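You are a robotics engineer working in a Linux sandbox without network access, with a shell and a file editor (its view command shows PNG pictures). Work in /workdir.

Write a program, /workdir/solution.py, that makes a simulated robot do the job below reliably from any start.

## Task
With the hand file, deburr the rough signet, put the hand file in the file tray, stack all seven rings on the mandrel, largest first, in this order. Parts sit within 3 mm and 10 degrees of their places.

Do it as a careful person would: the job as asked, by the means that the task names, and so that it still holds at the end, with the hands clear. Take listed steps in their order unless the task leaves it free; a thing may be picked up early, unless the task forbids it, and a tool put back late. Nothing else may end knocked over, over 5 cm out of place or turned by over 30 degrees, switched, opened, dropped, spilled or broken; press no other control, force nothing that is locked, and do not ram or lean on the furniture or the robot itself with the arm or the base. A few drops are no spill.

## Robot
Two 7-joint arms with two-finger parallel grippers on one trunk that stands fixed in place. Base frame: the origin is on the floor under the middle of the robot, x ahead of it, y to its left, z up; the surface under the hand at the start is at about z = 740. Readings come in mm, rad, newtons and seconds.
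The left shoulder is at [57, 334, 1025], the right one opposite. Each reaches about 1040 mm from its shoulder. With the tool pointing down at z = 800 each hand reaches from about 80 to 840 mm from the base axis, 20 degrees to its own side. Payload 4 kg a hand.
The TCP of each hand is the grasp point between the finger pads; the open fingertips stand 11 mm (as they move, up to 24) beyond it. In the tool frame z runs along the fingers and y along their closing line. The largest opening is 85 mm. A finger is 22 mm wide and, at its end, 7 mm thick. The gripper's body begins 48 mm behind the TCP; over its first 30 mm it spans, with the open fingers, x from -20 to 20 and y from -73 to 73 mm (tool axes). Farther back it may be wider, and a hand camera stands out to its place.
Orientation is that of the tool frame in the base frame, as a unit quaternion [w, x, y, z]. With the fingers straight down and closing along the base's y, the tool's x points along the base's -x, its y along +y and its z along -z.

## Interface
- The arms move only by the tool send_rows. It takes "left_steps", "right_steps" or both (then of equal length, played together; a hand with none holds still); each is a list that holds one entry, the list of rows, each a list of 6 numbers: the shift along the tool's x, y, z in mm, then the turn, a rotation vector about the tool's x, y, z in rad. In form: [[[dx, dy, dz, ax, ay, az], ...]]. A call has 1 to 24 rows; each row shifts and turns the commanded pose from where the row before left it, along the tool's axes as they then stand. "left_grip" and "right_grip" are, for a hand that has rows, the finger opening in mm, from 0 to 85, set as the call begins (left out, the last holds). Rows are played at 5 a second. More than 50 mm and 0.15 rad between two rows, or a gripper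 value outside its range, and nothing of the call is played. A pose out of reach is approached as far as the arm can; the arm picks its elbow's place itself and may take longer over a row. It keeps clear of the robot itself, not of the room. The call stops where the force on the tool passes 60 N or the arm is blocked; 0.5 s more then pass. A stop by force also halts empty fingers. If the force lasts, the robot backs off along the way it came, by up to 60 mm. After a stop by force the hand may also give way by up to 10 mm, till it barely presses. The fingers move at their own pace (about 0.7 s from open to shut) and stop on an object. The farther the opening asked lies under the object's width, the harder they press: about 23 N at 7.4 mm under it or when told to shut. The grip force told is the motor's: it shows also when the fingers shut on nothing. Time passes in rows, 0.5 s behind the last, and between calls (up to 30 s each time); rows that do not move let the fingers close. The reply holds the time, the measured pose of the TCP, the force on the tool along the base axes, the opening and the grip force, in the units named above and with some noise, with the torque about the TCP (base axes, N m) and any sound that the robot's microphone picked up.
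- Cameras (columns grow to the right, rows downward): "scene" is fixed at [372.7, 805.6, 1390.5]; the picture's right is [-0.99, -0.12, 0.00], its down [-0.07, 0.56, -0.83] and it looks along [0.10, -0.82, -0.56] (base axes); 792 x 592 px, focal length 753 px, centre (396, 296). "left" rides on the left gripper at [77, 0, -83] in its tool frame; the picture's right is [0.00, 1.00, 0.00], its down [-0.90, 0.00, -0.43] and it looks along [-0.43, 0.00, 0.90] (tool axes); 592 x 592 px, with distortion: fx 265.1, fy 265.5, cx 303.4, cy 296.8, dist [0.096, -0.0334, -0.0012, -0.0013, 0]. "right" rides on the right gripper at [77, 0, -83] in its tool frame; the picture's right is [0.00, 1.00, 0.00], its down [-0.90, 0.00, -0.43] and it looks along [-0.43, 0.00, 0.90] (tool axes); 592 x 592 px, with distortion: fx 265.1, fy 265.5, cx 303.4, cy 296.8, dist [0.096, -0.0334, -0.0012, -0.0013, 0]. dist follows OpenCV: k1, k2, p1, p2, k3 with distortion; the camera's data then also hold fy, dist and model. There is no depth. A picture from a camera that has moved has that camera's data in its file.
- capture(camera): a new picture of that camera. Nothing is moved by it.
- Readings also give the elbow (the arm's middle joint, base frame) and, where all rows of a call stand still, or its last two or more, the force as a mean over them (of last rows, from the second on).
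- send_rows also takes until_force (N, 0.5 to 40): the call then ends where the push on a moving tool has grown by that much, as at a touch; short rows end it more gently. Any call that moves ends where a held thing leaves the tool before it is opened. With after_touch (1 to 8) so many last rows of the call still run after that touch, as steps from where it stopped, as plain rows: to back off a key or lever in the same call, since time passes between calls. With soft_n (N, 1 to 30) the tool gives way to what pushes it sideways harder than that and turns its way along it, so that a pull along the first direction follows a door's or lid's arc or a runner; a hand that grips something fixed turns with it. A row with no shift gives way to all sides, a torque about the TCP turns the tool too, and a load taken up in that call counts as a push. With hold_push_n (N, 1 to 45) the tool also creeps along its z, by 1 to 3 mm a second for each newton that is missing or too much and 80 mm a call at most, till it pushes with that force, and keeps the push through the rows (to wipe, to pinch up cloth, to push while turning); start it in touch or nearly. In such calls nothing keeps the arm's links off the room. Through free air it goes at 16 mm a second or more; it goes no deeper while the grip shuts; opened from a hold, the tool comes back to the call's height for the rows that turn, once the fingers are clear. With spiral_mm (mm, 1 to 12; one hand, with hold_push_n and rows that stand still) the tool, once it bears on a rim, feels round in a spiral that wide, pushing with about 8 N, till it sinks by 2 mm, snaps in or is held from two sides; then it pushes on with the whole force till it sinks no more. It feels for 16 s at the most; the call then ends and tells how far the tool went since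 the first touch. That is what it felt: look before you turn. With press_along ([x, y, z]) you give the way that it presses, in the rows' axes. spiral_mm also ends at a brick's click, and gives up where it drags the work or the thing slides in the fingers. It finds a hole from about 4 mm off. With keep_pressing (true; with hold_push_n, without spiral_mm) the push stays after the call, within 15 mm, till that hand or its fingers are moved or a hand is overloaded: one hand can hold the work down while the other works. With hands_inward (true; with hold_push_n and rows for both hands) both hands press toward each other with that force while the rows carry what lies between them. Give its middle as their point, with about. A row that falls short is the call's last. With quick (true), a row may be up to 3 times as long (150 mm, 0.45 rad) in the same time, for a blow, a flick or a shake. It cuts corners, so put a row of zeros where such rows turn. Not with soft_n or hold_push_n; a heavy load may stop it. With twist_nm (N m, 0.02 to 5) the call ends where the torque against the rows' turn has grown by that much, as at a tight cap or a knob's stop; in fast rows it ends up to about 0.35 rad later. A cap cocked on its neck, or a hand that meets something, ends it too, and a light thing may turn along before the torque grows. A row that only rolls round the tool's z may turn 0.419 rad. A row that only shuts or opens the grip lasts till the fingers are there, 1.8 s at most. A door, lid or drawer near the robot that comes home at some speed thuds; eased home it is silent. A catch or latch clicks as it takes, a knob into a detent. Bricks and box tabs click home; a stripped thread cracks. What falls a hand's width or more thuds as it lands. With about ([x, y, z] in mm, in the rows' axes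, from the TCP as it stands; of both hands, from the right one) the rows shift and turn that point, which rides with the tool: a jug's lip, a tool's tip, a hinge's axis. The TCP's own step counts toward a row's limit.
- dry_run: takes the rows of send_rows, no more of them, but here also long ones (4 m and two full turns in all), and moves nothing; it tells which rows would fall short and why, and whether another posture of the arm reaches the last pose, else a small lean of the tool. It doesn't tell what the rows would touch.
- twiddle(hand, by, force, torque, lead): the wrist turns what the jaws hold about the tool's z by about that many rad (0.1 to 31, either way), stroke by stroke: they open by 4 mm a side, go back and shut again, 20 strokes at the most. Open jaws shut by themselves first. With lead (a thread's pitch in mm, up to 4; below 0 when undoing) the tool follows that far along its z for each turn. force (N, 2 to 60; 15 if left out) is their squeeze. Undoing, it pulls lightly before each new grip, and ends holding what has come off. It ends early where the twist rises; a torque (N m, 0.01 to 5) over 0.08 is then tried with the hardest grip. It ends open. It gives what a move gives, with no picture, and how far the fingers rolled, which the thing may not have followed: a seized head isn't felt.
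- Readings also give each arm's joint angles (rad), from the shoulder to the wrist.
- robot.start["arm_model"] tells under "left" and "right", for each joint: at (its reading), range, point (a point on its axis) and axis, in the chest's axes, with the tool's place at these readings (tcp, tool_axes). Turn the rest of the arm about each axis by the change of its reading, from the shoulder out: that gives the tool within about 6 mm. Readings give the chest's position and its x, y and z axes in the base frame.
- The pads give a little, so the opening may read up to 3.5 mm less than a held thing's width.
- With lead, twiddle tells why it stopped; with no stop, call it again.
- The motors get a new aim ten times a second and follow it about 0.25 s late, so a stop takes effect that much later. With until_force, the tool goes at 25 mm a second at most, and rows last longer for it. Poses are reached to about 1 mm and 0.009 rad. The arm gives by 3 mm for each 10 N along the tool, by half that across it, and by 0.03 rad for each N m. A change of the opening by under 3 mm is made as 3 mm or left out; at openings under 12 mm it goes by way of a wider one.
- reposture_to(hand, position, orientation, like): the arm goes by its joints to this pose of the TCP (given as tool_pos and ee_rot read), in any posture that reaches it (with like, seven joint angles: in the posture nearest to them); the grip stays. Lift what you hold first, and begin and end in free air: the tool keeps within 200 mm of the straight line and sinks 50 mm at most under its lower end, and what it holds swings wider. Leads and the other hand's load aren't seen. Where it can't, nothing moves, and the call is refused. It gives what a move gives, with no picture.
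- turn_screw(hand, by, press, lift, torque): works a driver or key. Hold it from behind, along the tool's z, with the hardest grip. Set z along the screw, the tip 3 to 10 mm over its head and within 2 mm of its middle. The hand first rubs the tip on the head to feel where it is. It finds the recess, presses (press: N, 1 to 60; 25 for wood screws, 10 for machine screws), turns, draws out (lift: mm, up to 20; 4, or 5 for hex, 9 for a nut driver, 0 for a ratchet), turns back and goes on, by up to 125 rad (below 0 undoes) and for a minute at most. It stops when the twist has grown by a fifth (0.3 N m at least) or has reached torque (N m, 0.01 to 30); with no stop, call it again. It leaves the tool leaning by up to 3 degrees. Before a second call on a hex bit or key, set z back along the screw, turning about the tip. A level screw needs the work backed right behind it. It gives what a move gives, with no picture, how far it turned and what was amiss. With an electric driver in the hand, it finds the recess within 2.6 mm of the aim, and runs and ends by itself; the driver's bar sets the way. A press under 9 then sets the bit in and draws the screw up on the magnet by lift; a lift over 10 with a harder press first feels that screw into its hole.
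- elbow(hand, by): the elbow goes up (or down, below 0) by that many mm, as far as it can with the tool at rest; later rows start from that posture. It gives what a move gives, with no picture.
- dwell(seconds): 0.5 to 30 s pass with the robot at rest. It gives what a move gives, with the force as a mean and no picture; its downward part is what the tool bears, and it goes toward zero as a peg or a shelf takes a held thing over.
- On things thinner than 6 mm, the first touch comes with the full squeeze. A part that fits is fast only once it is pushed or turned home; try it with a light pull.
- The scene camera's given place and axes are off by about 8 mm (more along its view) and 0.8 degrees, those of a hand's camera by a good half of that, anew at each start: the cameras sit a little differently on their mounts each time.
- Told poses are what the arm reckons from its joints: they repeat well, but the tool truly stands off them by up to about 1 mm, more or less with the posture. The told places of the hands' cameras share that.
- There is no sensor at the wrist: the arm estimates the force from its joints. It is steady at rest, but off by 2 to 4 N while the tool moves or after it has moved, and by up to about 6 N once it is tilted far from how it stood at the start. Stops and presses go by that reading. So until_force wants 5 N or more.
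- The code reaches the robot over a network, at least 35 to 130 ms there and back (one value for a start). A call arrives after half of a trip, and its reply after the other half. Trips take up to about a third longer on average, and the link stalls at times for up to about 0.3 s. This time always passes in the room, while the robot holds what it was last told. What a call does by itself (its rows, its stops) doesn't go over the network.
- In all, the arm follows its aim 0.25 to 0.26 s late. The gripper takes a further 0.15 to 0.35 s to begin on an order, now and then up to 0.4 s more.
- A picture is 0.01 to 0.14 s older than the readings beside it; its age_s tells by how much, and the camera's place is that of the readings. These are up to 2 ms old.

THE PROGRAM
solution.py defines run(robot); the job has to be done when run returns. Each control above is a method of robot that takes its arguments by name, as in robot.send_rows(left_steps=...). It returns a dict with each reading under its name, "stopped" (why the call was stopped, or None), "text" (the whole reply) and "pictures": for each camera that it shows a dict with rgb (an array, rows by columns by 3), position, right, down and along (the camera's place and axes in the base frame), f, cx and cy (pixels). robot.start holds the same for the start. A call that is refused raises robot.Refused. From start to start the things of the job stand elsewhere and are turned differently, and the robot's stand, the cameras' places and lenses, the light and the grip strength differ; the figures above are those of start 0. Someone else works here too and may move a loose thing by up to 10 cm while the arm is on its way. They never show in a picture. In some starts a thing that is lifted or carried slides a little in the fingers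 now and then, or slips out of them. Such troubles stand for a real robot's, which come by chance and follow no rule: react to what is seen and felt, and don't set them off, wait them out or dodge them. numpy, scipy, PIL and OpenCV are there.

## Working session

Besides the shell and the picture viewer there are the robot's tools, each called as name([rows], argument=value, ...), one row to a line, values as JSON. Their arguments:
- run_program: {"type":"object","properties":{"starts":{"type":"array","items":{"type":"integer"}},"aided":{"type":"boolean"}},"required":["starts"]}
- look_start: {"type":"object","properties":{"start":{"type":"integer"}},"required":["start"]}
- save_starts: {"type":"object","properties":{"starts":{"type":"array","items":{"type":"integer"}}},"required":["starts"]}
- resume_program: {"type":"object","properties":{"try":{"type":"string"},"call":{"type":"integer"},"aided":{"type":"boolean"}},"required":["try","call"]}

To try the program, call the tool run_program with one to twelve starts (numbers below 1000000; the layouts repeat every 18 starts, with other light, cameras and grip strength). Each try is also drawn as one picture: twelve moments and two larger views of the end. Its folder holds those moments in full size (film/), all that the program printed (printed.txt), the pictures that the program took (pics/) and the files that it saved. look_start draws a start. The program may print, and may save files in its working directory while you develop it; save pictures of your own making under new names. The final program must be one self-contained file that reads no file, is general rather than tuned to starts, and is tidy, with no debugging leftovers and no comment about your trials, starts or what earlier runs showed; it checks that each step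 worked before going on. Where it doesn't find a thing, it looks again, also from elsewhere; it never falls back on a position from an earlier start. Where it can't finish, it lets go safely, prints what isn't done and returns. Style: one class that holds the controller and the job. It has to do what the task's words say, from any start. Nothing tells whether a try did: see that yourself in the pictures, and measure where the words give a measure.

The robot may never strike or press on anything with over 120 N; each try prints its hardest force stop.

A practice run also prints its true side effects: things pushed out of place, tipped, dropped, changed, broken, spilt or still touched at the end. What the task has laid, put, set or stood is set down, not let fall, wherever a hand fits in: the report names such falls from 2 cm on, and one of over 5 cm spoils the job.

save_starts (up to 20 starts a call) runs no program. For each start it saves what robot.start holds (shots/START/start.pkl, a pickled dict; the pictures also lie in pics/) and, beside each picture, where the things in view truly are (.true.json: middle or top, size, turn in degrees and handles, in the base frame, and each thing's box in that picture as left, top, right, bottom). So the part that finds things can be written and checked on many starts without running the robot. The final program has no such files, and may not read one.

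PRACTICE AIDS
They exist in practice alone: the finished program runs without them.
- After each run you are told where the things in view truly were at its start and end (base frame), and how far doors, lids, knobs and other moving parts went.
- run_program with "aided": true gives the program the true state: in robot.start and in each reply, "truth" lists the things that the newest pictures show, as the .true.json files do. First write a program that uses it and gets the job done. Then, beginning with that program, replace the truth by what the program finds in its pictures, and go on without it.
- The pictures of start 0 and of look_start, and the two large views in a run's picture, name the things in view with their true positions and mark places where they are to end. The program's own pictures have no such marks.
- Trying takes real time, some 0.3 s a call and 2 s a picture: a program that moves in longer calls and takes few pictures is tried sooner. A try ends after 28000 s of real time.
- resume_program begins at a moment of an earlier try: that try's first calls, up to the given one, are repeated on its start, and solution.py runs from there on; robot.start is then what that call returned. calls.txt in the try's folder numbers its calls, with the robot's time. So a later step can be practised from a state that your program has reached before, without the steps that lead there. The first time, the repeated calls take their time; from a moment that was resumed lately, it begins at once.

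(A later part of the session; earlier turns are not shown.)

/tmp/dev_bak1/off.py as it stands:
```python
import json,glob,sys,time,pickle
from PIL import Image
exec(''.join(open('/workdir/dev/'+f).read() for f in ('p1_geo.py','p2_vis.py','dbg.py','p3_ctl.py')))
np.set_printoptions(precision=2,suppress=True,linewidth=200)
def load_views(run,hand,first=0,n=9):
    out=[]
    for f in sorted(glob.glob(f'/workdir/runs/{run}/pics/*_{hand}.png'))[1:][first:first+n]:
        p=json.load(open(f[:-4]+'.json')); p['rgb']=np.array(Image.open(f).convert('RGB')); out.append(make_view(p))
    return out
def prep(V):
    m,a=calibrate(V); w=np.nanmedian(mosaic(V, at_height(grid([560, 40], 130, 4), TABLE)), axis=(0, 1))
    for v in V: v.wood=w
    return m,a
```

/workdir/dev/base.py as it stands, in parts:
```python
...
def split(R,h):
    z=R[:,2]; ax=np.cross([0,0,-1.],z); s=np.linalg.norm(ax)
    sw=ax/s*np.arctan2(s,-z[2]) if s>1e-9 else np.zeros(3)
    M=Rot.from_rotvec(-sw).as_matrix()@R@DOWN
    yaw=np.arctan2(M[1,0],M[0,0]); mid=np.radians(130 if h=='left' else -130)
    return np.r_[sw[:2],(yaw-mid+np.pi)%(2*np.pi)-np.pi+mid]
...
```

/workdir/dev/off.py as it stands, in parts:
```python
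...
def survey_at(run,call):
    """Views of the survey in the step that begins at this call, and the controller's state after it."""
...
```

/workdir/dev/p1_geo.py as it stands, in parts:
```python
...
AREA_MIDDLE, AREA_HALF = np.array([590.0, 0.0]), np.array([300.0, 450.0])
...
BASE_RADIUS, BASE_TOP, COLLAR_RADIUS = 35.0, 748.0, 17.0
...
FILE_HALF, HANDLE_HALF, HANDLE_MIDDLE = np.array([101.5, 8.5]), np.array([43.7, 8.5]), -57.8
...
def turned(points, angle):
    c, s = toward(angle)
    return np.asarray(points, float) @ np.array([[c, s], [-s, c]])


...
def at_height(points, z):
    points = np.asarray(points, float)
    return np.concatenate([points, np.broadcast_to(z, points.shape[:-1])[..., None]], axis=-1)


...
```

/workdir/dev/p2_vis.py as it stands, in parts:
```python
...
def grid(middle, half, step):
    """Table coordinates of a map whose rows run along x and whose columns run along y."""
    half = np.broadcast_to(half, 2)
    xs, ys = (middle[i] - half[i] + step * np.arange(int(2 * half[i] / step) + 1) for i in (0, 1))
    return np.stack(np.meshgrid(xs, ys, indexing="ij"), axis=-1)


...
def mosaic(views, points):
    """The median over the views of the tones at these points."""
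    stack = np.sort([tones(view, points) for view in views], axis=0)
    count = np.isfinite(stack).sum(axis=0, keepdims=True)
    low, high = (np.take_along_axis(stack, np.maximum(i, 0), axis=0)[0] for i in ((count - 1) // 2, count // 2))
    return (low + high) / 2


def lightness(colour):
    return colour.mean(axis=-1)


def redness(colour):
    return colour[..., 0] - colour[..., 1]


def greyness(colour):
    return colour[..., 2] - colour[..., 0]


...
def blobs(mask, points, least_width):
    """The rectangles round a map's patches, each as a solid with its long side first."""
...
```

```bash
cd /workdir && sed -n 1,460p dev/p3_ctl.py
```

```text
class Jeweller:
    """The two-armed controller and the job."""

    CLEAR_HEIGHT = 925.0
    RING_LEAN, HOLD_LEAN = 33.0, 55.0
    GRIPS = ((0.0, 11.0), (12.0, 3.5), (22.0, 3.5), (RING_LEAN, 3.5), (0.0, 4.5), (0.0, 17.5), (12.0, 11.0))
    PLAY, PATIENCE = 9.0, 24
    FILE_PRESSURE, STROKE, FILE_CLEAR = 4.5, (20.0, 50.0), 122.0
    BOUT, MOST_STROKES = 36, 180
    PARK = np.array([380.0, 450.0, 1080.0, -120.0, 0.0])
    PARK_POSTURE = (-0.8, 0.2, -0.6, 1.65, 0.1, 1.4, 2.3)
    SURVEY = ((370, 240, 1020, -180, 0), (560, 240, 1020, -180, 0), (560, 40, 1000, -180, 0),
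              (370, 40, 1000, -180, 0), (450, 150, 1100, -90, 0), (450, -20, 1040, -90, 33),
              (600, 130, 1040, -90, 33), (690, 200, 1020, 0, 0), (690, 0, 1020, 0, 0))

    def __init__(self, robot):
        self.robot = robot
        self.reading = robot.start
        self.mount = {hand: np.zeros(6) for hand in SIDE}
        self.wood = {hand: np.zeros(3) for hand in SIDE}
        self.offset = {hand: np.zeros(3) for hand in SIDE}
        self.first_views = self.mandrel = self.block = self.tray = self.file = self.card = None
        self.rings, self.others = {}, []
        self.load = {hand: None for hand in SIDE}
        self.skews = {hand: [] for hand in SIDE}
        self.burr, self.turns, self.strokes, self.strokes_wanted = "unseen", 0, 0, 2 * self.BOUT
        self.mapped = self.laid = self.stowed = False
        self.stacked = self.lays = self.retries = 0
        self.chance = np.random.default_rng(1)

    # ------------------------------------------------------------ moving

    def frame(self, hand):
        w, x, y, z = self.reading[hand + "_ee_rot"]
        return self.reading[hand + "_tool_pos"] + self.offset[hand], Rotation.from_quat([x, y, z, w]).as_matrix()

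    def pose(self, hand):
        place, axes = self.frame(hand)
        heading = np.degrees(np.arctan2(axes[0, 1], -axes[1, 1]))
        return np.r_[place, wrapped(heading, -40.0 * SIDE[hand]), np.degrees(np.arctan2(axes[2, 0], -axes[2, 2]))]

    def width(self, hand):
        return self.reading[hand + "_grip_width"]

    def force(self, hand):
        return np.array(self.reading[hand + "_contact_force"], float)

    def rows(self, hand, poses, step=45.0, turn=8.0, start=None):
        """Rows that lead through these poses, from where the hand is or else from a given start."""
        (place, axes), last, rows = self.frame(hand), self.pose(hand), []
        if start is not None:
            place, axes, last = start[:3], tool_axes(*start[3:]), start
        for pose in poses:
            change = pose - last
            count = int(max(np.linalg.norm(change[:3]) / step, np.linalg.norm(change[3:]) / turn) + 0.999) or 1
            for k in range(1, count + 1):
                now = last + change * k / count
                new_axes = tool_axes(*now[3:])
                row = np.r_[axes.T @ (now[:3] - place), Rotation.from_matrix(axes.T @ new_axes).as_rotvec()]
                rows.append(row.tolist())
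                place, axes = now[:3], new_axes
            last = pose
        return rows

    def send(self, hand, rows, grip=None, **options):
        """Plays rows; returns why they were stopped, or None."""
        if grip is not None:
            options[hand + "_grip"] = float(grip)
        for first in range(0, len(rows), 24):
            self.reading = self.robot.send_rows(**{hand + "_steps": [rows[first:first + 24]]}, **options)
            if self.reading["stopped"]:
                break
        return self.reading["stopped"]

    def missed(self, hand, pose, by=3.0):
        error = self.pose(hand) - pose
        return np.linalg.norm(error[:3]) > by or np.abs(wrapped(error[3:])).max() > by

    def move(self, hand, *poses, grip=None):
        """Straight moves through free air."""
        for path in (poses, poses[-1:]):
            stop = self.send(hand, self.rows(hand, path) + [STILL], grip)
            if stop:
                raise Setback(f"the {hand} hand was stopped: {stop}")
            if not self.missed(hand, poses[-1]):
                return
        raise Setback(f"the {hand} hand fell short of its aim")

    def feel(self, hand, pose, step, force=6.0):
        """A slow straight move that ends at a touch; returns whether there was one."""
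        stop = self.send(hand, self.rows(hand, [pose], step), until_force=force)
        if stop and "left the tool" in stop:
            raise Setback(f"the {hand} hand lost what it held")
        return bool(stop)

    def grip(self, hand, opening):
        self.send(hand, [STILL], opening)
        return self.width(hand)

    def rise(self, hand, z=CLEAR_HEIGHT):
        pose = self.pose(hand)
        if pose[2] < z - 5:
            self.move(hand, np.r_[pose[:2], z, pose[3:]])

    def travel(self, hand, pose, grip=None):
        """Goes up, across over everything, and down to a pose."""
        self.rise(hand)
        start, above = self.pose(hand), np.r_[pose[:2], max(pose[2], self.CLEAR_HEIGHT), pose[3:]]
        stops = [above]
        if self.card is not None and min(self.card_gap(self.places(hand, start + (above - start) * t))
                                         for t in np.linspace(0.1, 0.9, 9)) < 30:
            near = min(start[0], above[0], self.mandrel.middle[0] - 100)
            stops = [np.r_[near, start[1:]], np.r_[near, above[1:]], above]
        for stop in stops:
            self.move(hand, stop, grip=grip)
        if pose[2] < above[2]:
            self.move(hand, pose)

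    def carry(self, hand, pose):
        """Takes a load to a pose, just high enough to clear what lies on the way."""
        start = self.pose(hand)
        count = int(max(np.linalg.norm(pose[:2] - start[:2]) / 30, np.abs(pose[3:] - start[3:]).max() / 7)) + 2
        path, heights = np.linspace(start, pose, count), []
        for stop in path:
            places = self.places(hand, stop)
            tops = [thing.top + 18 - places[footprint_distance(thing, places[:, :2]) < 22, 2].min(initial=np.inf)
                    for thing in self.obstacles()]
            heights.append(stop[2] + max(*tops, TABLE + 32 - places[:, 2].min()))
        path[:, 2] = maximum_filter1d(heights, 3)
        if min(self.card_gap(self.places(hand, stop)) for stop in path[1:-1].tolist() or [pose]) < 15:
            return self.travel(hand, pose)
        stops = [np.r_[start[:2], max(start[2], path[0, 2]), start[3:]]]
        for last, stop in zip(path, path[1:]):
            if stop[2] > last[2] + 25:
                stops.append(np.r_[last[:2], stop[2], last[3:]])
            stops.append(stop)
        self.move(hand, *stops, pose)

    def park(self, hand):
        pose = self.PARK * [1, SIDE[hand], 1, SIDE[hand], 1]
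        if self.missed(hand, pose, 10.0):
            self.travel(hand, pose)

    def straighten(self, hand):
        """Parks a hand with its arm in the posture that has room for all of the job's turns."""
        self.park(hand)
        if np.abs(np.array(self.reading[hand + "_joint angles"]) - self.PARK_POSTURE).max() > 1.2:
            self.reading = self.robot.reposture_to(hand=hand, position=self.reading[hand + "_tool_pos"],
                                                   orientation=self.reading[hand + "_ee_rot"],
                                                   like=list(self.PARK_POSTURE))

    # ------------------------------------------------------------ seeing

    def look(self, hand):
        view = make_view(self.robot.capture(camera=hand)["pictures"][hand], self.offset[hand])
        remount(view, self.mount[hand])
        view.wood = self.wood[hand]
        return view

    def tour(self, hand):
        """Pictures of the whole table from one hand."""
        self.park(OTHER[hand])
        views, side = [], SIDE[hand]
        for x, y, z, heading, lean in self.SURVEY:
            self.travel(hand, pose_with(CAMERA, np.array([x, side * y, z]), side * heading, lean), grip=85)
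            views.append(self.look(hand))
        return views

    def survey(self):
        """Looks at the table with both hands and finds everything anew."""
        for hand in SIDE:
            self.free_hand(hand)
            self.straighten(hand)
        views = {hand: self.tour(hand) for hand in SIDE}
        if self.mandrel is None:
            self.learn_cameras(views)
        self.map_table(views["left"] + views["right"])
        self.mapped, self.stowed = True, False

    def learn_cameras(self, views):
        """Finds each camera's mounting error and colour cast, and brings the arms to agree on the mandrel."""
        points, middles = grid(AREA_MIDDLE, AREA_HALF, 1.0), {}
        for hand, own in views.items():
            self.mount[hand], agreeing = calibrate(own)
            if agreeing < 150:
                raise Setback(f"the {hand} camera's pictures do not agree with each other")
            self.wood[hand] = self.wood[hand] + np.nanmedian(mosaic(own, at_height(grid([560, 40], 130, 4), TABLE)),
                                                             axis=(0, 1))
            for view in own:
                view.wood = self.wood[hand]
            mandrel = find_mandrel(own, mosaic(own, at_height(points, BASE_TOP)), points)
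            if mandrel is None:
                raise Setback("the mandrel was not found")
            middles[hand] = mandrel.middle
            dbg('cal', hand, self.mount[hand], agreeing, mandrel.middle, self.wood[hand])
        if np.linalg.norm(middles["left"] - middles["right"]) > 8:
            raise Setback("the hands' cameras disagree about the mandrel")
        self.mandrel = solid((middles["left"] + middles["right"]) / 2, BASE_TOP, radius=BASE_RADIUS)
        for hand, own in views.items():
            self.offset[hand] = np.append(self.mandrel.middle - middles[hand], 0.0)
            for view in own:
                view.told_place = view.told_place + self.offset[hand]
                remount(view, self.mount[hand])

    def map_table(self, views):
        points = grid(AREA_MIDDLE, AREA_HALF, 1.0)
        colour = mosaic(views, at_height(points, BASE_TOP))
        self.block = self.block or find_block(views, self.mandrel)
        if self.block is None:
            raise Setback("the bench block was not found")
        self.card = find_card(colour, points, self.mandrel)
        self.tray = find_tray(views, colour, points)
        self.file = find_file(views, colour, points, self.floor_at)
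        self.others = find_others(colour, points, [t for t in (self.mandrel, self.tray, self.file) if t], self.card)
        self.map_rings(views)
        dbg('map', self.block.middle - self.mandrel.middle, self.card, self.tray and np.r_[self.tray.middle, self.tray.yaw], self.file and np.r_[self.file.middle, self.file.yaw], [o.middle for o in self.others])

    def map_rings(self, views):
        """Finds the rings that are not yet stacked, one of each size."""
        points, sizes = grid(AREA_MIDDLE, AREA_HALF, 0.7), range(self.stacked, len(RIM_RADII))
        fits = [fit_rims(views, place, floor, sizes, 2.0)
                for place, floor in ring_candidates(views, points, self.floor_at(points), 0.7)
                if footprint_distance(self.mandrel, place) > -15]
        scores = np.array([[ring.score for ring in row] for row in fits]).reshape(len(fits), len(sizes))
        chosen = [fits[i][j] for i, j in zip(*linear_sum_assignment(np.maximum(scores, 0.0) ** 2, maximize=True))]
        self.rings = {ring.size: ring for ring in chosen if ring.score > 0.45}
        missing = [size for size in sizes if size not in self.rings]
        if missing and self.first_views:
            known = [solid(self.mandrel.middle, FIRST_SEAT, radius=COLLAR_RADIUS), self.file, *self.rings.values()]
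            tipped = find_tipped_ring(list(zip(views, self.first_views)), missing[0], filter(None, known), self.floor_at)
            self.rings.update({tipped.size: tipped} if tipped else {})
        self.first_views = self.first_views or views
        dbg('rings', *[f'{k}:{r.score:.2f}@{r.middle[0]:.0f},{r.middle[1]:.0f}' for k, r in sorted(self.rings.items())])

    def floor_at(self, points):
        floor = np.full(points.shape[:-1], TABLE)
        for thing, top in ((self.mandrel, BASE_TOP), (self.block, BLOCK_TOP), (self.tray, TRAY_FLOOR)):
            if thing:
                floor = np.where(footprint_distance(thing, points) <= 0, top, floor)
        return floor

    # ------------------------------------------------------------ planning

    def obstacles(self):
        shaft = [solid(self.mandrel.middle, top, radius=radius)
                 for top, radius in ((FIRST_SEAT, COLLAR_RADIUS), (FIRST_SEAT + 45, 14.0), (MANDREL_TIP, 11.5))]
        things = [self.mandrel, *shaft, self.block, self.file, *self.rings.values(), *self.others]
        if self.tray:
            for across, sign in itertools.product(np.eye(2), (-1, 1)):
                middle = self.tray.middle + turned(sign * across * (TRAY_HALF - 3), self.tray.yaw)
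                things.append(solid(middle, TRAY_TOP, np.where(across, 3.0, TRAY_HALF), self.tray.yaw))
        return [thing for thing in things if thing]

    def places(self, hand, pose):
        """Points of a hand and of what it holds, were it at this pose."""
        places = hand_places(pose, self.width(hand))
        if self.load[hand] is not None:
            places = np.vstack([places, pose[:3] + self.load[hand].outline @ tool_axes(*pose[3:]).T])
        return places

    def card_gap(self, places):
        x, y, z = places.T
        ahead = self.card[0] + self.card[1] * y + CARD_SLANT * (np.minimum(z, CARD_TOP) - TABLE) - x
        return np.hypot(np.maximum(ahead, 0.0) / np.hypot(1.0, CARD_SLANT), np.maximum(z - CARD_TOP, 0.0)).min()

    def clearance(self, places, ignore=()):
        """The least distance from these points to anything on the table."""
        gaps = [np.hypot(np.maximum(footprint_distance(thing, places[:, :2]), 0.0),
                         np.maximum(places[:, 2] - thing.top, 0.0)).min()
                for thing in self.obstacles() if not any(thing is other for other in ignore)]
        return min(gaps + [max(self.card_gap(places) - 8.0, 0.0)])

    def crowding(self, places, thing, floor=TABLE):
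        """How badly these points are hemmed in by all but this thing and its floor; infinite where they touch."""
        gap = self.clearance(places, [thing, {BLOCK_TOP: self.block, BASE_TOP: self.mandrel}.get(floor)])
        return (4.0 / gap) ** 2 if gap > 1.5 else np.inf

    @staticmethod
    def strain(hand, *poses):
        """How awkward the worst of these poses is for an arm; infinite where one is out of reach."""
        worst = 0.0
        for pose in poses:
            wrist = pose[:3] + tool_axes(*pose[3:]) @ WRIST - SHOULDER * [1, SIDE[hand], 1]
            distance = np.linalg.norm(wrist)
            roll = SIDE[hand] * (pose[3] - np.degrees(np.arctan2(wrist[1], wrist[0])))
            if not 290 < distance < 715 or abs(roll) > 155 or wrist[0] < 170:
                return np.inf
            worst = max(worst, ((distance - 500) / 190) ** 4 + ((roll + 60) / 100) ** 2)
        return worst

    def effort(self, hand, pose):
        """The strain of coming down to a pose from the height at which the hands travel."""
        return self.strain(hand, pose, np.r_[pose[:2], self.CLEAR_HEIGHT, pose[3:]])

    @staticmethod
    def own_heading(hand, heading):
        return wrapped(heading, -40.0 * SIDE[hand])

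    def cheapest(self, plans):
        """The plan with the least cost, which is its first entry; where setbacks repeat, chance has a say."""
        spread = max(self.retries - 1, 0)
        plan = min(plans, key=lambda plan: plan[0] + spread * self.chance.random(), default=None)
        return plan[1:] if plan and np.isfinite(plan[0]) else None

    def ring_grasps(self, ring, grips, turn=None):
        """Ways to take a ring, as (cost, hand, pose), at headings that lie a turn apart, from the ring's yaw on.
        A grip is a lean and how far the fingers reach behind the ring's middle."""
        headings = ring.yaw + np.arange(0, 360, turn or (180 if ring.tilt else 90 if ring.size == SIGNET else 10))
        for heading, (lean, behind) in itertools.product(headings, grips):
            if ring.tilt and lean > 20:
                continue
            pose = grasp_pose(ring.middle, ring.floor, heading, lean, behind)
            crowding = self.crowding(hand_places(pose, ring_width(ring.size) + self.PLAY), ring, ring.floor)
            for hand in SIDE:
                pose = np.r_[pose[:3], self.own_heading(hand, heading), lean]
                cost = crowding + self.effort(hand, pose) + 3.0 * ((lean, behind) in self.GRIPS[4:])
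                if np.isfinite(cost):
                    yield cost, hand, pose

    def free_spots(self, block=True):
        """Places on the table or the block with room for a ring, the roomiest first."""
        spots = [self.block.middle] * block + [*grid(self.block.middle + [30, 30], [60, 180], 20.0).reshape(-1, 2)]
        rooms = []
        for index, spot in enumerate(spots):
            floor = BLOCK_TOP if index < block else TABLE
            room = self.clearance(np.append(spot, floor)[None], [self.block] * (index < block))
            if room > 32 and self.floor_at(spot) == floor:
                rooms.append((min(room, 60.0) - 20.0 * (spot[1] < self.block.middle[1]), spot, floor))
        return [(spot, floor) for _, spot, floor in sorted(rooms, key=lambda entry: -entry[0])]

    # ------------------------------------------------------------ taking and setting down

    def close_on(self, hand, pose, least, most):
        """Goes down the last bit to a grasp, shuts the fingers and checks what they hold by its width."""
        self.move(hand, shifted(pose, z=18.0))
        if self.feel(hand, pose, 3.0):
            if self.pose(hand)[2] > pose[2] + 2.5:
                raise Setback("the fingers met something on their way down")
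            self.move(hand, shifted(self.pose(hand), z=1.0))
        got = self.grip(hand, 0)
        dbg(' grip', got, got - most + 1.5, self.reading[hand + '_grip_force'], self.pose(hand) - pose)
        if not least < got < most:
            raise Setback(f"the fingers shut at {got:.1f} mm instead of {least:.1f} to {most:.1f} mm")

    def check_hold(self, hand):
        if abs(self.width(hand) - self.load[hand].width) > 2.5:
            raise Setback(f"the {hand} hand's load no longer sits in the fingers as it did")

    def let_go(self, hand):
        self.grip(hand, self.load[hand].width + self.PLAY)
        self.load[hand] = None

    def set_down(self, hand, pose):
        """Carries the load to over a pose, lowers it until it rests, lets go and lifts the hand clear."""
        self.carry(hand, shifted(pose, z=16.0))
        touch = self.feel(hand, shifted(pose, z=5.0), 3.0) or self.feel(hand, shifted(pose, z=-9.0), 1.2)
        dbg(' set', touch, self.pose(hand) - pose, self.force(hand), self.width(hand))
        if not touch:
            raise Setback(f"what the {hand} hand holds found no rest")
        self.let_go(hand)
        self.move(hand, shifted(self.pose(hand), z=40.0))

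    # ------------------------------------------------------------ rings

    def pick_ring(self, ring, hand, pose):
        """Looks at a ring from close by and takes it; returns it as seen there."""
        width = ring_width(ring.size)
        if self.load[OTHER[hand]] is None:
            self.park(OTHER[hand])
        self.travel(hand, shifted(pose, z=40.0), grip=width + self.PLAY)
        view = self.look(hand)
        fits = fit_rims([view], ring.middle, ring.floor, range(self.stacked, len(RIM_RADII)), 5.0)
        seen = fits[ring.size - self.stacked]
        dbg(' seen', np.array([f.score for f in fits]), seen.middle - ring.middle, seen.yaw - ring.yaw, self.reading[hand + '_joint angles'])
        keep('pick', view=view, ring=ring, seen=seen, pose=self.pose(hand))
        turn = wrapped(seen.yaw - ring.yaw)
        if seen.score < max(0.35, max(fit.score for fit in fits) - 0.1) or abs(turn) > 15:
            raise Setback("a ring is no longer as it was seen")
        self.close_on(hand, carried_along(pose, ring, seen.middle, ring.floor, pose[3] + turn), width - 2.5, width + 1.5)
        self.note_ring(hand, seen)
        del self.rings[ring.size]
        return seen

    def note_ring(self, hand, ring):
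        """Notes how a ring that has just been taken sits in the fingers, which have centred it between them."""
        pose = self.pose(hand)
        point = in_tool(pose, np.append(ring.middle, ring.floor)) * [1, 0, 1]
        ring.middle = (pose[:3] + tool_axes(*pose[3:]) @ point)[:2]
        self.load[hand] = SimpleNamespace(size=ring.size, width=self.width(hand), origin=pose, point=point,
                                          outline=point[None], turn=ring.yaw - pose[3], lean=pose[4])

    def move_ring(self, ring, spots, yaw=None):
        """Moves a ring to the first of these spots that can be done, if possible turning it to a yaw."""
        grasps = sorted(self.ring_grasps(ring, self.GRIPS), key=lambda grasp: grasp[0])[:60]
        if not grasps:
            return self.free_up(ring)
        if ring.tilt:
            return self.right_ring(ring, *self.cheapest(grasps))
        for middle, floor in spots[:12]:
            plans = []
            for (cost, hand, pose), turn in itertools.product(grasps, (0, -60, 60, -120, 120)):
                heading = self.own_heading(hand, pose[3] + turn + (0.0 if yaw is None else yaw - ring.yaw))
                there = carried_along(pose, ring, middle, floor, heading)
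                cost += self.effort(hand, there) + (100.0 if turn and yaw is not None else 0.0)
                if np.isfinite(cost):
                    cost += self.crowding(hand_places(there, ring_width(ring.size) + self.PLAY), ring, floor)
                plans.append((cost, hand, pose, heading))
            plan = self.cheapest(plans)
            if plan:
                hand, pose, heading = plan
                dbg('move', ring.size, hand, pose, 'to', middle, heading)
                self.pick_ring(ring, hand, pose)
                load = self.load[hand]
                self.set_down(hand, pose_with(load.point, np.append(middle, floor), heading, load.lean))
                self.rings[ring.size] = ring_at(ring.size, middle, floor, wrapped(heading + load.turn) * (ring.size == SIGNET))
                return
        raise Setback("there is no room to move a ring to")

    def right_ring(self, ring, hand, pose):
        """Takes a ring that stands on edge or leans on something, and lays it flat where it has room."""
        dbg('right', ring.size, hand, pose)
        self.park(OTHER[hand])
        self.travel(hand, shifted(pose, z=40.0), grip=ring_width(ring.size) + self.PLAY)
        self.close_on(hand, pose, RING_HEIGHT - 3.5, ring_width(ring.size) + self.PLAY - 2.0)
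        self.note_ring(hand, self.rings.pop(ring.size))
        self.lay_aside(hand, self.HOLD_LEAN)

    def lay_aside(self, hand, lean, lift=0.0):
        """Lays the ring that a hand holds on a free spot, to be found anew; returns the spot and the heading."""
        for middle, floor in self.free_spots(block=False):
            poses = [grasp_pose(middle, floor + lift, self.own_heading(hand, heading), lean)
                     for heading in range(0, 360, 30)]
            plan = self.cheapest((self.effort(hand, pose) + self.crowding(hand_places(pose, 45.0), None), pose)
                                 for pose in poses)
            if plan:
                self.mapped = False
                self.set_down(hand, plan[0])
                return middle, plan[0][3]
        raise Setback("there is no room to lay a ring aside")

    def turn_over(self, signet):
        """Turns the signet's other rim up: stands it on its flat face, and from there lays it over."""
        plan = self.cheapest(self.ring_grasps(signet, [(self.HOLD_LEAN, 3.5)], 360))
        if plan is None:
            return self.move_ring(signet, self.free_spots(), 90.0)
        dbg('turn over', *plan)
        self.pick_ring(signet, *plan)
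        self.burr, self.turns = "unseen", self.turns + 1
        middle, heading = self.lay_aside(plan[0], self.HOLD_LEAN - 90, SIGNET_FACE + 2.5)
        self.rings[SIGNET] = signet = ring_at(SIGNET, middle, TABLE, heading + 180, tilt=90.0)
        plan = self.cheapest(self.ring_grasps(signet, self.GRIPS, 360))
        if plan:
            self.right_ring(signet, *plan)

    def free_up(self, thing):
        """Makes room round a thing that no hand can take: moves a ring away from it, or else nudges it."""
        gaps = {size: footprint_distance(thing, ring.middle) - ring.radius for size, ring in self.rings.items()}
        for ring in (self.rings[size] for size in sorted(gaps, key=gaps.get) if gaps[size] < 18):
            if any(self.ring_grasps(ring, self.GRIPS)):
```

```bash
cd /workdir && sed -n 461,911p dev/p3_ctl.py
```

```text
                return self.move_ring(ring, self.free_spots(block=False))
        self.nudge(thing)

    def nudge(self, thing):
        """Pushes a thing a little way toward more room, with shut fingers."""
        spots = {tuple(thing.middle + share * thing.half[0] * toward(thing.yaw)) for share in (-0.9, -0.4, 0.85)}
        floor, plans = thing.floor + getattr(thing, "tilt", 0.0) / 90 * thing.radius, []
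        for spot, way in itertools.product(np.array(list(spots)), map(toward, range(0, 360, 20))):
            room = min(self.clearance(np.append(spot + reach * way, thing.floor + 1)[None], [thing]) for reach in (12, 25))
            back = thing.half[1] + thing.radius + 15
            for heading, lean, hand in itertools.product(range(0, 360, 30), (0.0, 25.0, 50.0), SIDE):
                poses = [grasp_pose(spot + reach * way, floor, self.own_heading(hand, heading), lean, 11 - lean / 7)
                         for reach in (-back, -back / 2, 0.0, 30 - back)]
                cost = self.effort(hand, poses[0]) + 200 / max(room - thing.radius + 4, 1.0)
                for pose, ignored in zip(poses, (None, thing, thing, thing)):
                    if np.isfinite(cost):
                        cost += self.crowding(hand_places(pose, 0.0), ignored, thing.floor)
                plans.append((cost, hand, poses[0], poses[-1]))
        plan = self.cheapest(plans)
        if plan is None:
            raise Setback("a thing lies where no hand can get at it")
        hand, start, end = plan
        dbg('nudge', hand, start, end)
        self.mapped = False
        self.park(OTHER[hand])
        self.travel(hand, shifted(start, z=22.0), grip=0)
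        if not self.feel(hand, start, 3.0):
            self.feel(hand, end, 5.0, 8.0)
        self.move(hand, shifted(self.pose(hand), 0.1 * (start - end)[:2], 2.0), shifted(self.pose(hand), z=40.0))

    def seat_pose(self, size, heading):
        return grasp_pose(self.mandrel.middle, seat_height(size), heading, self.RING_LEAN)

    def stacking_plan(self, ring):
        plans = []
        for cost, hand, pose in self.ring_grasps(ring, [(self.RING_LEAN, 3.5)]):
            if ring.size == SIGNET:
                headings = [self.own_heading(hand, pose[3] + SIGNET_SEAT_YAW - ring.yaw)]
            else:
                headings = SIDE[hand] * np.arange(-120.0, 1.0, 15.0)
            for heading in headings:
                seat = self.seat_pose(ring.size, heading)
                if self.card_gap(hand_places(seat, 40.0)) > 15:
                    plans.append((cost + self.effort(hand, seat), hand, pose, heading))
        return self.cheapest(plans)

    def stack_ring(self):
        """Puts the next ring on its seat, first moving it to where it can be taken for that."""
        size = self.stacked
        ring = self.rings.get(size)
        if ring is None or (ring.tilt and self.retries % 3 == 2):
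            return self.feel_for_ring(size)
        plan = self.stacking_plan(ring)
        if plan is None:
            spots = [(ring.middle, ring.floor)] * (ring.floor == BLOCK_TOP) + self.free_spots()
            return self.move_ring(ring, spots, SIGNET_SEAT_YAW if size == SIGNET else None)
        hand, pose, heading = plan
        dbg('stack', size, hand, pose, heading)
        self.pick_ring(ring, hand, pose)
        self.thread(hand, heading)

    def thread(self, hand, heading):
        """Brings the held ring over the mandrel, checks the aim and seats it."""
        load = self.load[hand]
        hover = pose_with(load.point, np.append(self.mandrel.middle, MANDREL_TIP + 10), heading, load.lean)
        self.carry(hand, hover)
        self.check_hold(hand)
        view, base = self.look(hand), solid(self.mandrel.middle, BASE_TOP)
        share = fit_edges([view], base, circle_outline(BASE_RADIUS), darkness)
        if share > 0.3 and np.linalg.norm(base.middle - self.mandrel.middle) < 3:
            hover = shifted(hover, base.middle - self.mandrel.middle)
        place, axes = self.frame(hand)
        centre = place + axes @ load.point
        middle, score = fit_held_ring(view, load.size, centre[:2], centre[2] + RING_HEIGHT, heading + load.turn)
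        keep('hand', view=view, centre=centre, size=load.size, heading=heading, mandrel=self.mandrel, pose=self.pose(hand))
        dbg(' inhand', self.width(hand), score, turned(middle - centre[:2], -heading), 'base', share, base.middle - self.mandrel.middle, self.reading[hand + '_joint angles'])
        if score > 0.3:
            ahead, aside = turned(middle - centre[:2], -heading)
            self.skews[hand].append(aside)
            hover = shifted(hover, -turned([ahead, np.median(self.skews[hand])], heading))
        self.move(hand, shifted(hover, z=-5.0))
        self.seat(hand, hover[2] - MANDREL_TIP - 10 + seat_height(load.size))

    def seat(self, hand, z):
        """Slides the held ring down the shaft until the hand is at this height, and lets go. At a touch on
        the way the hand gives way sideways, and goes on from there."""
        for _ in range(5):
            pose = self.pose(hand)
            touch = pose[2] > z + 6 and self.feel(hand, np.r_[pose[:2], z + 5, pose[3:]], 4.0, 8.0)
            touch = touch or self.feel(hand, np.r_[pose[:2], z - 9, pose[3:]], 1.2, 7.0)
            above = self.pose(hand)[2] - z
            dbg(' seat', touch, above, (self.pose(hand) - pose)[:2], self.force(hand), self.width(hand))
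            if above < 2.5:
                break
        if not touch or above > 8 or self.width(hand) < self.load[hand].width - 2.5:
            raise Setback("a ring did not come to rest on its seat")
        self.let_go(hand)
        self.move(hand, np.r_[pose[:2], MANDREL_TIP + 50, pose[3:]])
        if above < 2.5:
            self.stacked += 1

    def feel_for_ring(self, size):
        """Feels down the mandrel for a ring that is not on the table, and seats it. One that hangs high is taken
        off, and so is the signet, whose turn cannot be felt."""
        hand, pose = self.cheapest([(self.effort(hand, pose), hand, pose) for hand in SIDE
                                    for pose in [self.seat_pose(size, -90.0 if size == SIGNET else -70.0 * SIDE[hand])]])
        width, felt = ring_width(size), 0
        self.park(OTHER[hand])
        self.travel(hand, np.r_[pose[:2], MANDREL_TIP + 50, pose[3:]])
        for lift in np.arange(0.0, MANDREL_TIP + 4 - seat_height(size), 6.0)[::-1]:
            self.grip(hand, width + 1.5 * self.PLAY)
            self.feel(hand, shifted(pose, z=lift), 4.0)
            felt = felt + 1 if self.grip(hand, 0) > width - 1.5 else 0
            dbg(' felt', lift, self.width(hand), width)
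            if felt > (lift > 0):
                self.note_ring(hand, ring_at(size, self.mandrel.middle, seat_height(size) + lift))
                self.load[hand].origin = None
                if lift > 12 or size == SIGNET:
                    self.rise(hand)
                    return self.lay_aside(hand, self.RING_LEAN)
                self.move(hand, shifted(self.pose(hand), z=4.0))
                return self.seat(hand, pose[2])
        raise Setback(f"ring {size + 1} was not found")

    # ------------------------------------------------------------ the file

    def file_grasps(self, file, hands):
        """Ways to take the file by its handle or by the root of its blade, as (cost, hand, pose, hold)."""
        for along, (back, lean) in itertools.product((-42.0, -33.0, -52.0, -65.0, -80.0, 3.0, 18.0),
                                                     ((0, 25.0), (0, 12.0), (0, 0.0), (180, 0.0), (180, 20.0))):
            width = 2 * (FILE_HALF[1] if along < 0 else BLADE_HALF_WIDTH)
            level, middle = grasp_pose(np.array([along, 0.0]), -FILE_HALF[1], back, lean, 9.0), np.zeros(3)
            hold = SimpleNamespace(along=along, back=back, lean=lean, width=width, point=in_tool(level, middle),
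                                   outline=in_tool(level, file_places(middle, 0.0)))
            for hand in hands:
                pose = self.file_pose(hand, hold, file.centre, file.yaw, file.pitch)
                cost = self.effort(hand, pose) + ((along + 42) / 15) ** 2
                if np.isfinite(cost):
                    cost += self.crowding(hand_places(pose, width + self.PLAY), self.file)
                if np.isfinite(cost):
                    yield cost, hand, pose, hold

    def file_pose(self, hand, hold, middle, yaw, pitch=0.0):
        """The pose that has the held file's middle at a place."""
        lean = hold.lean + (-pitch if hold.back else pitch)
        return pose_with(hold.point, middle, self.own_heading(hand, yaw + hold.back), lean)

    def pick_file(self, hand, pose, hold):
        """Looks at the file from close by and takes it."""
        self.park(OTHER[hand])
        self.travel(hand, shifted(pose, z=70.0), grip=85)
        view = self.look(hand)
        seen, share = fit_file([view], self.file)
        keep('file', view=view, file=self.file, seen=seen)
        dbg(' file', share, turned(seen.middle - self.file.middle, -seen.yaw), seen.yaw - self.file.yaw, self.reading[hand + '_joint angles'])
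        along, aside = turned(seen.middle - self.file.middle, -seen.yaw)
        if share < 0.4 or abs(aside) > 6:
            raise Setback("the file is no longer as it was seen")
        middle = seen.centre - np.append(along * toward(seen.yaw), 0.0)
        hold.origin = pose = self.file_pose(hand, hold, middle, seen.yaw, seen.pitch)
        self.move(hand, shifted(pose, z=40.0), grip=hold.width + self.PLAY)
        self.close_on(hand, pose, hold.width - 2.5, hold.width + 1.5)
        self.load[hand], self.file, self.laid = hold, None, False

    def tray_poses(self, hand, hold):
        for yaw in (self.tray.yaw, self.tray.yaw + 180):
            pose = self.file_pose(hand, hold, np.append(self.tray.middle, TRAY_FLOOR + FILE_HALF[1]), yaw)
            yield self.effort(hand, pose) + self.crowding(hand_places(pose, hold.width + self.PLAY), self.file), pose

    def lay_file(self):
        """Lays the file in its tray, first taking it if no hand holds it."""
        self.laid = False
        hand = next((hand for hand in SIDE if self.load[hand] is not None), None)
        if hand is None:
            if self.file is None:
                raise Setback("the file was not found")
            plan = self.cheapest([(cost + min(entry[0] for entry in self.tray_poses(hand, hold)), hand, pose, hold)
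                                  for cost, hand, pose, hold in self.file_grasps(self.file, SIDE)])
            if plan is None:
                return self.free_up(self.file)
            hand = plan[0]
            self.pick_file(*plan)
        plan = self.cheapest(list(self.tray_poses(hand, self.load[hand])))
        if plan is None:
            raise Setback("there is no way to lay the file in its tray")
        dbg('stow', hand, plan[0])
        self.set_down(hand, plan[0])
        self.laid, self.lays = True, self.lays + 1

    def look_into_tray(self):
        """Finds the tray and the file anew from straight above."""
        above = np.append(self.tray.middle, 1030.0)
        hand, pose = min(((hand, pose_with(CAMERA, above, self.own_heading(hand, self.tray.yaw + turn), 22.0))
                          for hand in SIDE for turn in (0, 180)),
                         key=lambda way: self.effort(*way) + np.linalg.norm(self.pose(way[0]) - way[1]) / 100)
        self.park(OTHER[hand])
        self.travel(hand, pose, grip=85)
        views, points = [self.look(hand)], grid(self.tray.middle, 200.0, 1.0)
        colour = mosaic(views, at_height(points, BASE_TOP))
        keep('stow', views=views, tray=self.tray)
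        self.tray = find_tray(views, colour, points)
        self.file = find_file(views, colour, points, self.floor_at)
        dbg(' stowed', self.file and self.tray and (turned(self.file.middle - self.tray.middle, -self.file.yaw), wrapped(self.file.yaw - self.tray.yaw)))

    def file_lies_in_tray(self, within):
        return bool(self.file and self.tray and np.linalg.norm(self.file.middle - self.tray.middle) < within
                    and abs(wrapped(2 * (self.file.yaw - self.tray.yaw))) < 8)

    def stow_file(self):
        """Lays the file in its tray unless it was laid there before, and checks from above that it lies in the middle."""
        if self.tray is None:
            raise Setback("the tray was not found")
        if not (self.laid and self.file_lies_in_tray(5.0)):
            self.lay_file()
        if self.laid:
            self.look_into_tray()
            self.laid = self.stowed = self.file_lies_in_tray(min(1.6 + 0.3 * self.lays, 2.8))

    # ------------------------------------------------------------ deburring

    @staticmethod
    def file_on_burr(signet, contact):
        """Middle, yaw and pitch of the file with its butt on the table and this point of its blade on the burr."""
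        burr = np.append(signet.middle - RIM_RADII[SIGNET] * toward(signet.yaw), signet.top + 1.0)
        pitch = np.degrees(np.arcsin((burr[2] - TABLE - FILE_HALF[1]) / (FILE_HALF[0] + contact)))
        return burr - contact * tool_axes(signet.yaw, pitch)[:, 0], signet.yaw, pitch

    def holding_pose(self, signet):
        return grasp_pose(signet.middle, signet.floor, self.own_heading("left", signet.yaw + 180), self.HOLD_LEAN)

    def filing_pose(self, hold, signet, contact):
        return self.file_pose("right", hold, *self.file_on_burr(signet, contact))

    def filing_cost(self, signet, ignore):
        """How well the signet can be filed where it stands: room for both hands, and a free lane for the file."""
        holder = self.holding_pose(signet)
        lane = np.vstack([file_places(*self.file_on_burr(signet, contact)) for contact in self.STROKE])
        if signet.tilt or footprint_distance(solid(self.block.middle, 0, BLOCK_HALF - 13), signet.middle) > 0:
            return np.inf
        if self.clearance(lane, [*ignore, self.file]) < 1.5 or abs(wrapped(signet.yaw - 90)) > 45:
            return np.inf
        sides = np.vstack([lane + np.append(aside * toward(signet.yaw + 90), 0.0) for aside in (-9, 0, 9)])
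        gaps = [self.clearance(places, [*ignore, self.file, self.block])
                for places in (sides, hand_places(holder, ring_width(SIGNET) + self.PLAY))]
        if min(gaps) < 4:
            return np.inf
        return (12 / min(gaps)) ** 2 + self.effort("left", holder) + (wrapped(signet.yaw - 90) / 30) ** 2

    def filing_spot(self, ignore):
        spots = [ring_at(SIGNET, self.block.middle + [x, 22 - BLOCK_HALF[1]], BLOCK_TOP, yaw)
                 for x in (-18, -9, 0, 9, 18) for yaw in range(54, 127, 9)]
        return self.cheapest([(self.filing_cost(spot, ignore) + ((spot.middle[0] - self.block.middle[0]) / 30) ** 2, spot)
                              for spot in spots])

    def prepare_signet(self):
        """One move toward having the signet on the block with a free lane for the file."""
        signet = self.rings[SIGNET]
        plan = self.filing_spot([signet])
        if plan:
            return self.move_ring(signet, [(plan[0].middle, BLOCK_TOP)], plan[0].yaw)
        plan = self.filing_spot(list(self.rings.values()))
        if plan is None:
            raise Setback("there is no room for filing")
        lane = solid(plan[0].middle - 60 * toward(plan[0].yaw), TABLE, (100, 0), plan[0].yaw)
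        ring = min((ring for ring in self.rings.values() if ring is not signet),
                   key=lambda ring: footprint_distance(lane, ring.middle))
        self.move_ring(ring, self.free_spots(block=False))

    def filing_plan(self, signet, file):
        holder, plans = hand_places(self.holding_pose(signet), ring_width(SIGNET) + self.PLAY), []
        for cost, hand, pose, hold in self.file_grasps(file, ["right"]):
            if not -60 < hold.along < 0:
                continue
            poses = [self.filing_pose(hold, signet, contact) for contact in self.STROKE]
            places = np.vstack([hand_places(pose, hold.width + self.PLAY) for pose in poses])
            apart = np.linalg.norm(places[:, None] - holder, axis=-1).min()
            if apart > 35:
                cost += self.crowding(places, self.file) + max(self.effort(hand, pose) for pose in poses)
                plans.append((cost, hand, pose, hold))
        return self.cheapest(plans)

    def shift_file(self, signet):
        """Lays the file down nearby, where the right hand can take it for filing."""
        file, grasps = self.file, list(self.file_grasps(self.file, SIDE))
        spots = [lying_file(handle - HANDLE_MIDDLE * toward(yaw), TABLE, yaw)
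                 for handle in grid(self.mandrel.middle + [-40, 30], [100, 200], 25.0).reshape(-1, 2)
                 for yaw in file.yaw + np.arange(0.0, 360.0, 30.0)]
        spots.sort(key=lambda spot: np.linalg.norm(spot.middle - file.middle) + abs(wrapped(spot.yaw - file.yaw)))
        for spot in spots if grasps else []:
            if self.clearance(at_height(file_places(spot.centre, spot.yaw)[:, :2], TABLE)) < 18:
                continue
            plans = []
            for cost, hand, pose, hold in grasps:
                there = self.file_pose(hand, hold, spot.centre, spot.yaw)
                cost += self.effort(hand, there) + self.crowding(hand_places(there, hold.width + self.PLAY), file)
                plans.append((cost, hand, pose, hold, there))
            plan = self.cheapest(plans)
            if plan and self.filing_plan(signet, spot):
                hand, pose, hold, there = plan
                self.pick_file(hand, pose, hold)
                self.set_down(hand, there)
                self.file = spot
                return
        self.free_up(file)

    def deburr(self):
        if self.file is None:
            raise Setback("the file was not found")
        signet = self.rings.get(SIGNET)
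        propped = self.file.pitch or self.file.floor > TRAY_FLOOR
        if signet is None or propped or footprint_distance(self.file, signet.middle) < signet.radius:
            self.mapped = False
            return self.shift_file(ring_at(SIGNET, self.block.middle, BLOCK_TOP, 90.0))
        if self.burr == "below" and not signet.tilt:
            return self.turn_over(signet)
        if not np.isfinite(self.filing_cost(signet, [signet])):
            return self.prepare_signet()
        plan = self.filing_plan(signet, self.file)
        if plan is None:
            return self.shift_file(signet)
        dbg('filing', plan[1], plan[2].along, plan[2].back, plan[2].lean)
        self.pick_file(*plan)
        self.carry("right", shifted(self.filing_pose(plan[2], signet, self.FILE_CLEAR), z=25.0))
        self.file_signet(self.pick_ring(signet, "left", self.holding_pose(signet)))

    def file_signet(self, signet):
        """Files the signet that the left hand holds on the block until its rim shows no burr, and one bout more."""
        while True:
            view = self.look("left")
            middle, score = fit_held_ring(view, SIGNET, signet.middle, signet.top, signet.yaw)
            keep('burr', view=view, signet=signet, bout=self.strokes)
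            if score < 0.4:
                raise Setback("the signet no longer sits in the fingers as it did")
            dbg(' burr', self.strokes, score, middle - signet.middle)
            signet.middle = middle
            dbg('  mark', burr_mark(view, signet))
            if burr_mark(view, signet) > 0.38:
                self.burr, self.strokes_wanted = "there", min(self.strokes + 2 * self.BOUT, self.MOST_STROKES)
            elif self.burr != "unseen" and self.strokes:
                self.burr = "gone"
            elif not self.strokes and self.turns < 4:
                self.burr = "below"
                raise Setback("the signet's upper rim shows no burr")
            if self.filed():
                break
            self.file_bout(signet)
        self.let_go("left")
        self.rings[SIGNET] = signet
        self.park("left")

    def filed(self):
        return self.strokes >= self.strokes_wanted

    def file_bout(self, signet):
        """Lays the file on the burr, strokes it under a light push, and takes it off again. The strokes come in
        threes, from either end in turn, so that the handle does not creep along in the fingers."""
        hold, (near, far) = self.load["right"], self.STROKE
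        begin, middle, end, clear = (self.filing_pose(hold, signet, contact)
                                     for contact in (far, (near + far) / 2, near, self.FILE_CLEAR))
        self.move("right", shifted(clear, z=15.0))
        if any(self.feel("right", shifted(begin, z=z), 5.0, 9.0) for z in (15.0, 4.0)):
            raise Setback("the file met something on its way to the burr")
        share = (FILE_HALF[0] + hold.along) / (FILE_HALF[0] + (near + far) / 2)
        push = float(np.clip(self.force("right")[2] + self.FILE_PRESSURE / share, 1.0, 20.0))
        dbg(' bout', push, self.force('right'))
        start = np.r_[self.pose("right")[:2], begin[2:]]
        self.press([STILL] * 5, push)
        dbg('  pressed', self.pose('right') - begin, self.force('right'))
        if abs(self.pose("right")[2] - begin[2]) > 5:
            raise Setback("the file does not lie on the burr")
        for to_go in reversed(range(0, min(self.BOUT, self.strokes_wanted - self.strokes), 3)):
            self.press([STILL, *self.rows("right", [middle, end, middle, begin, middle, end], start=start), STILL], push)
            self.strokes, start, begin, end = self.strokes + 3, end, end, begin
            dbg('  stroked', self.pose('right') - begin, self.force('right'), self.width('right'), self.width('left'))
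            if not to_go or hand_places(self.pose("right"), hold.width)[:, 2].min() < TABLE + 3:
                start = self.regrip_file(begin)
        self.move("right", shifted(self.pose("right"), z=15.0), shifted(clear, z=15.0))

    def press(self, rows, push):
        """Plays rows with the right hand bearing straight down."""
        stop = self.send("right", rows, hold_push_n=push, press_along=(self.frame("right")[1].T @ -UP).tolist())
        if stop:
            raise Setback(f"the filing was stopped: {stop}")
        self.check_hold("left")

    def regrip_file(self, level):
        """Strokes work the handle up between the pads: this takes it anew, at the height of the given pose."""
        lift = self.rows("right", [shifted(self.pose("right"), z=5.5)]) + [STILL]
        self.send("right", lift)
        here = self.pose("right")
        dbg('  eased', here - level, self.force('right'))
        self.send("right", [STILL] * 4 + lift, self.load["right"].width + self.PLAY)
        dbg('  opened', self.pose('right') - level, self.force('right'))
        grasp = np.r_[here[:2], level[2:]]
        self.send("right", self.rows("right", [grasp]) + [STILL])
        self.grip("right", 0)
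        dbg('  regrip', self.width("right"), self.pose('right') - level, self.force('right'))
        self.check_hold("right")
        return grasp

    # ------------------------------------------------------------ the job

    def free_hand(self, hand):
        """Puts what a hand holds back where it came from, and lifts the hand."""
        load, pose = self.load[hand], self.pose(hand)
        if load is not None and load.origin is not None and self.width(hand) > 5:
            try:
                if np.linalg.norm(pose[:3] - load.origin[:3]) > 6:
                    self.set_down(hand, load.origin)
            except Setback:
                self.send(hand, self.rows(hand, [shifted(self.pose(hand), z=-150.0)], 4.0), until_force=6.0)
        self.load[hand] = None
        if self.width(hand) < 30:
            self.grip(hand, 34.0 if self.width(hand) < 5 else self.width(hand) + self.PLAY)
        self.rise(hand)

    def undone(self):
        return [text for text, done in (("the signet is not deburred", self.filed() and self.burr == "gone"),
                                        ("the file is not in its tray", self.stowed),
                                        (f"{self.stacked} of 7 rings are stacked", self.stacked == 7)) if not done]

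    def step(self):
        """Does the next piece of the job. After the last ring the file is checked once more."""
        if not self.mapped:
            self.survey()
        elif not self.filed():
            self.deburr()
        elif not self.stowed:
            self.stow_file()
        else:
            self.stack_ring()
            self.stowed = self.stacked < len(RIM_RADII)

    def run(self):
        progress, idle = None, 0
        while not (self.stacked == len(RIM_RADII) and self.stowed) and idle < self.PATIENCE:
            if progress != (self.strokes, self.stacked):
                progress, idle, self.retries = (self.strokes, self.stacked), 0, 0
            idle += 1
            try:
                self.step()
            except (Setback, self.robot.Refused) as setback:
                print(f"Setback: {setback}.")
                self.mapped, self.retries = False, self.retries + 1
        for hand in SIDE:
            self.free_hand(hand)
            self.park(hand)
        if self.mandrel:
            self.travel("right", pose_with(CAMERA, np.append(self.mandrel.middle - 190 * toward(45), 1035.0), 45.0, 33.0), grip=85)
            keep('end', view=self.look('right'), mandrel=self.mandrel)
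        print("Not done: " + "; ".join(self.undone()) + "." if self.undone() else "The job is done.")
```

```bash
cd /workdir && cat dev/sub.py && cp dev/p2_vis.py dev/p2_vis.py.bak4 && cp dev/p3_ctl.py dev/p3_ctl.py.bak4 && cp dev/p1_geo.py dev/p1_geo.py.bak4 && ls runs | tail -30 && cat > dev/t46.py <<'EOF'
# true slide from the blob guess, on first surveys with truth
exec(open('/workdir/dev/off.py').read())
import re
for run in sorted(glob.glob('/workdir/runs/03[4-7]*_start*')):
    name=run.split('/')[-1]
    try: j,V=survey_at(name,0)
    except Exception as e: print(name,'x',e); continue
    points=grid(AREA_MIDDLE,AREA_HALF,1.0); colour=mosaic(V,at_height(points,BASE_TOP))
    orange = (redness(colour) > 0.22) & (greyness(colour) < -0.3) & (lightness(colour) > -1.5)
    B=[b for b in blobs(orange, points, 7) if (np.abs(b.half - HANDLE_HALF) < [14, 7]).all()]
    f=j.file
    if f is None: print(name,'no file'); continue
    print(name,len(V),[(b.half,turned(f.middle-b.middle,-f.yaw)) for b in B])
EOF
python dev/t46.py
```

```text
def sub(p, pairs):
    s=open(p).read()
    for a,b in pairs:
        assert s.count(a)==1,(s.count(a),a)
        s=s.replace(a,b)
    open(p,'w').write(s)
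031_start16
031_start2
031_start3
031_start5
031_start6
031_start9
032_start2
033_start0
033_start11
033_start4
033_start9
034_start0
034_start11
034_start4
034_start9
035_start0
035_start16
035_start2
035_start5
035_start7
035_start8
036_start0
037_start100
037_start103
037_start104
037_start107
037_start108
037_start109
037_start111
037_start114
034_start0 x 0
034_start11 x 0
034_start4 x 0
034_start9 x 0
035_start0 18 [(array([43.65, 11.52]), array([58.99,  0.89]))]
035_start16 18 [(array([44.09, 10.01]), array([59.61,  0.17]))]
035_start2 18 [(array([43.87, 11.56]), array([58.56,  0.6 ]))]
035_start5 18 [(array([46.17, 10.09]), array([57.49,  0.71]))]
035_start7 18 [(array([43.5, 10.5]), array([58.73,  0.06]))]
035_start8 18 [(array([42.76, 12.93]), array([59.18, -0.24]))]
036_start0 74 [(array([43.79, 11.17]), array([58.67, -0.92]))]
037_start100 18 [(array([44.02, 12.22]), array([58.12, -0.56]))]
037_start103 18 [(array([43. , 13.5]), array([60.33,  0.96]))]
037_start104 18 [(array([44.64, 10.53]), array([59.45,  0.4 ]))]
037_start107 18 [(array([43.78,  9.7 ]), array([59.1 , -0.43]))]
037_start108 18 [(array([43.47, 11.49]), array([59.59,  0.63]))]
037_start109 18 [(array([45.17, 10.29]), array([57.12,  1.07]))]
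037_start111 18 [(array([43.21, 12.  ]), array([57.89,  0.54]))]
037_start114 18 [(array([45.62,  9.62]), array([59.77,  0.62]))]
```

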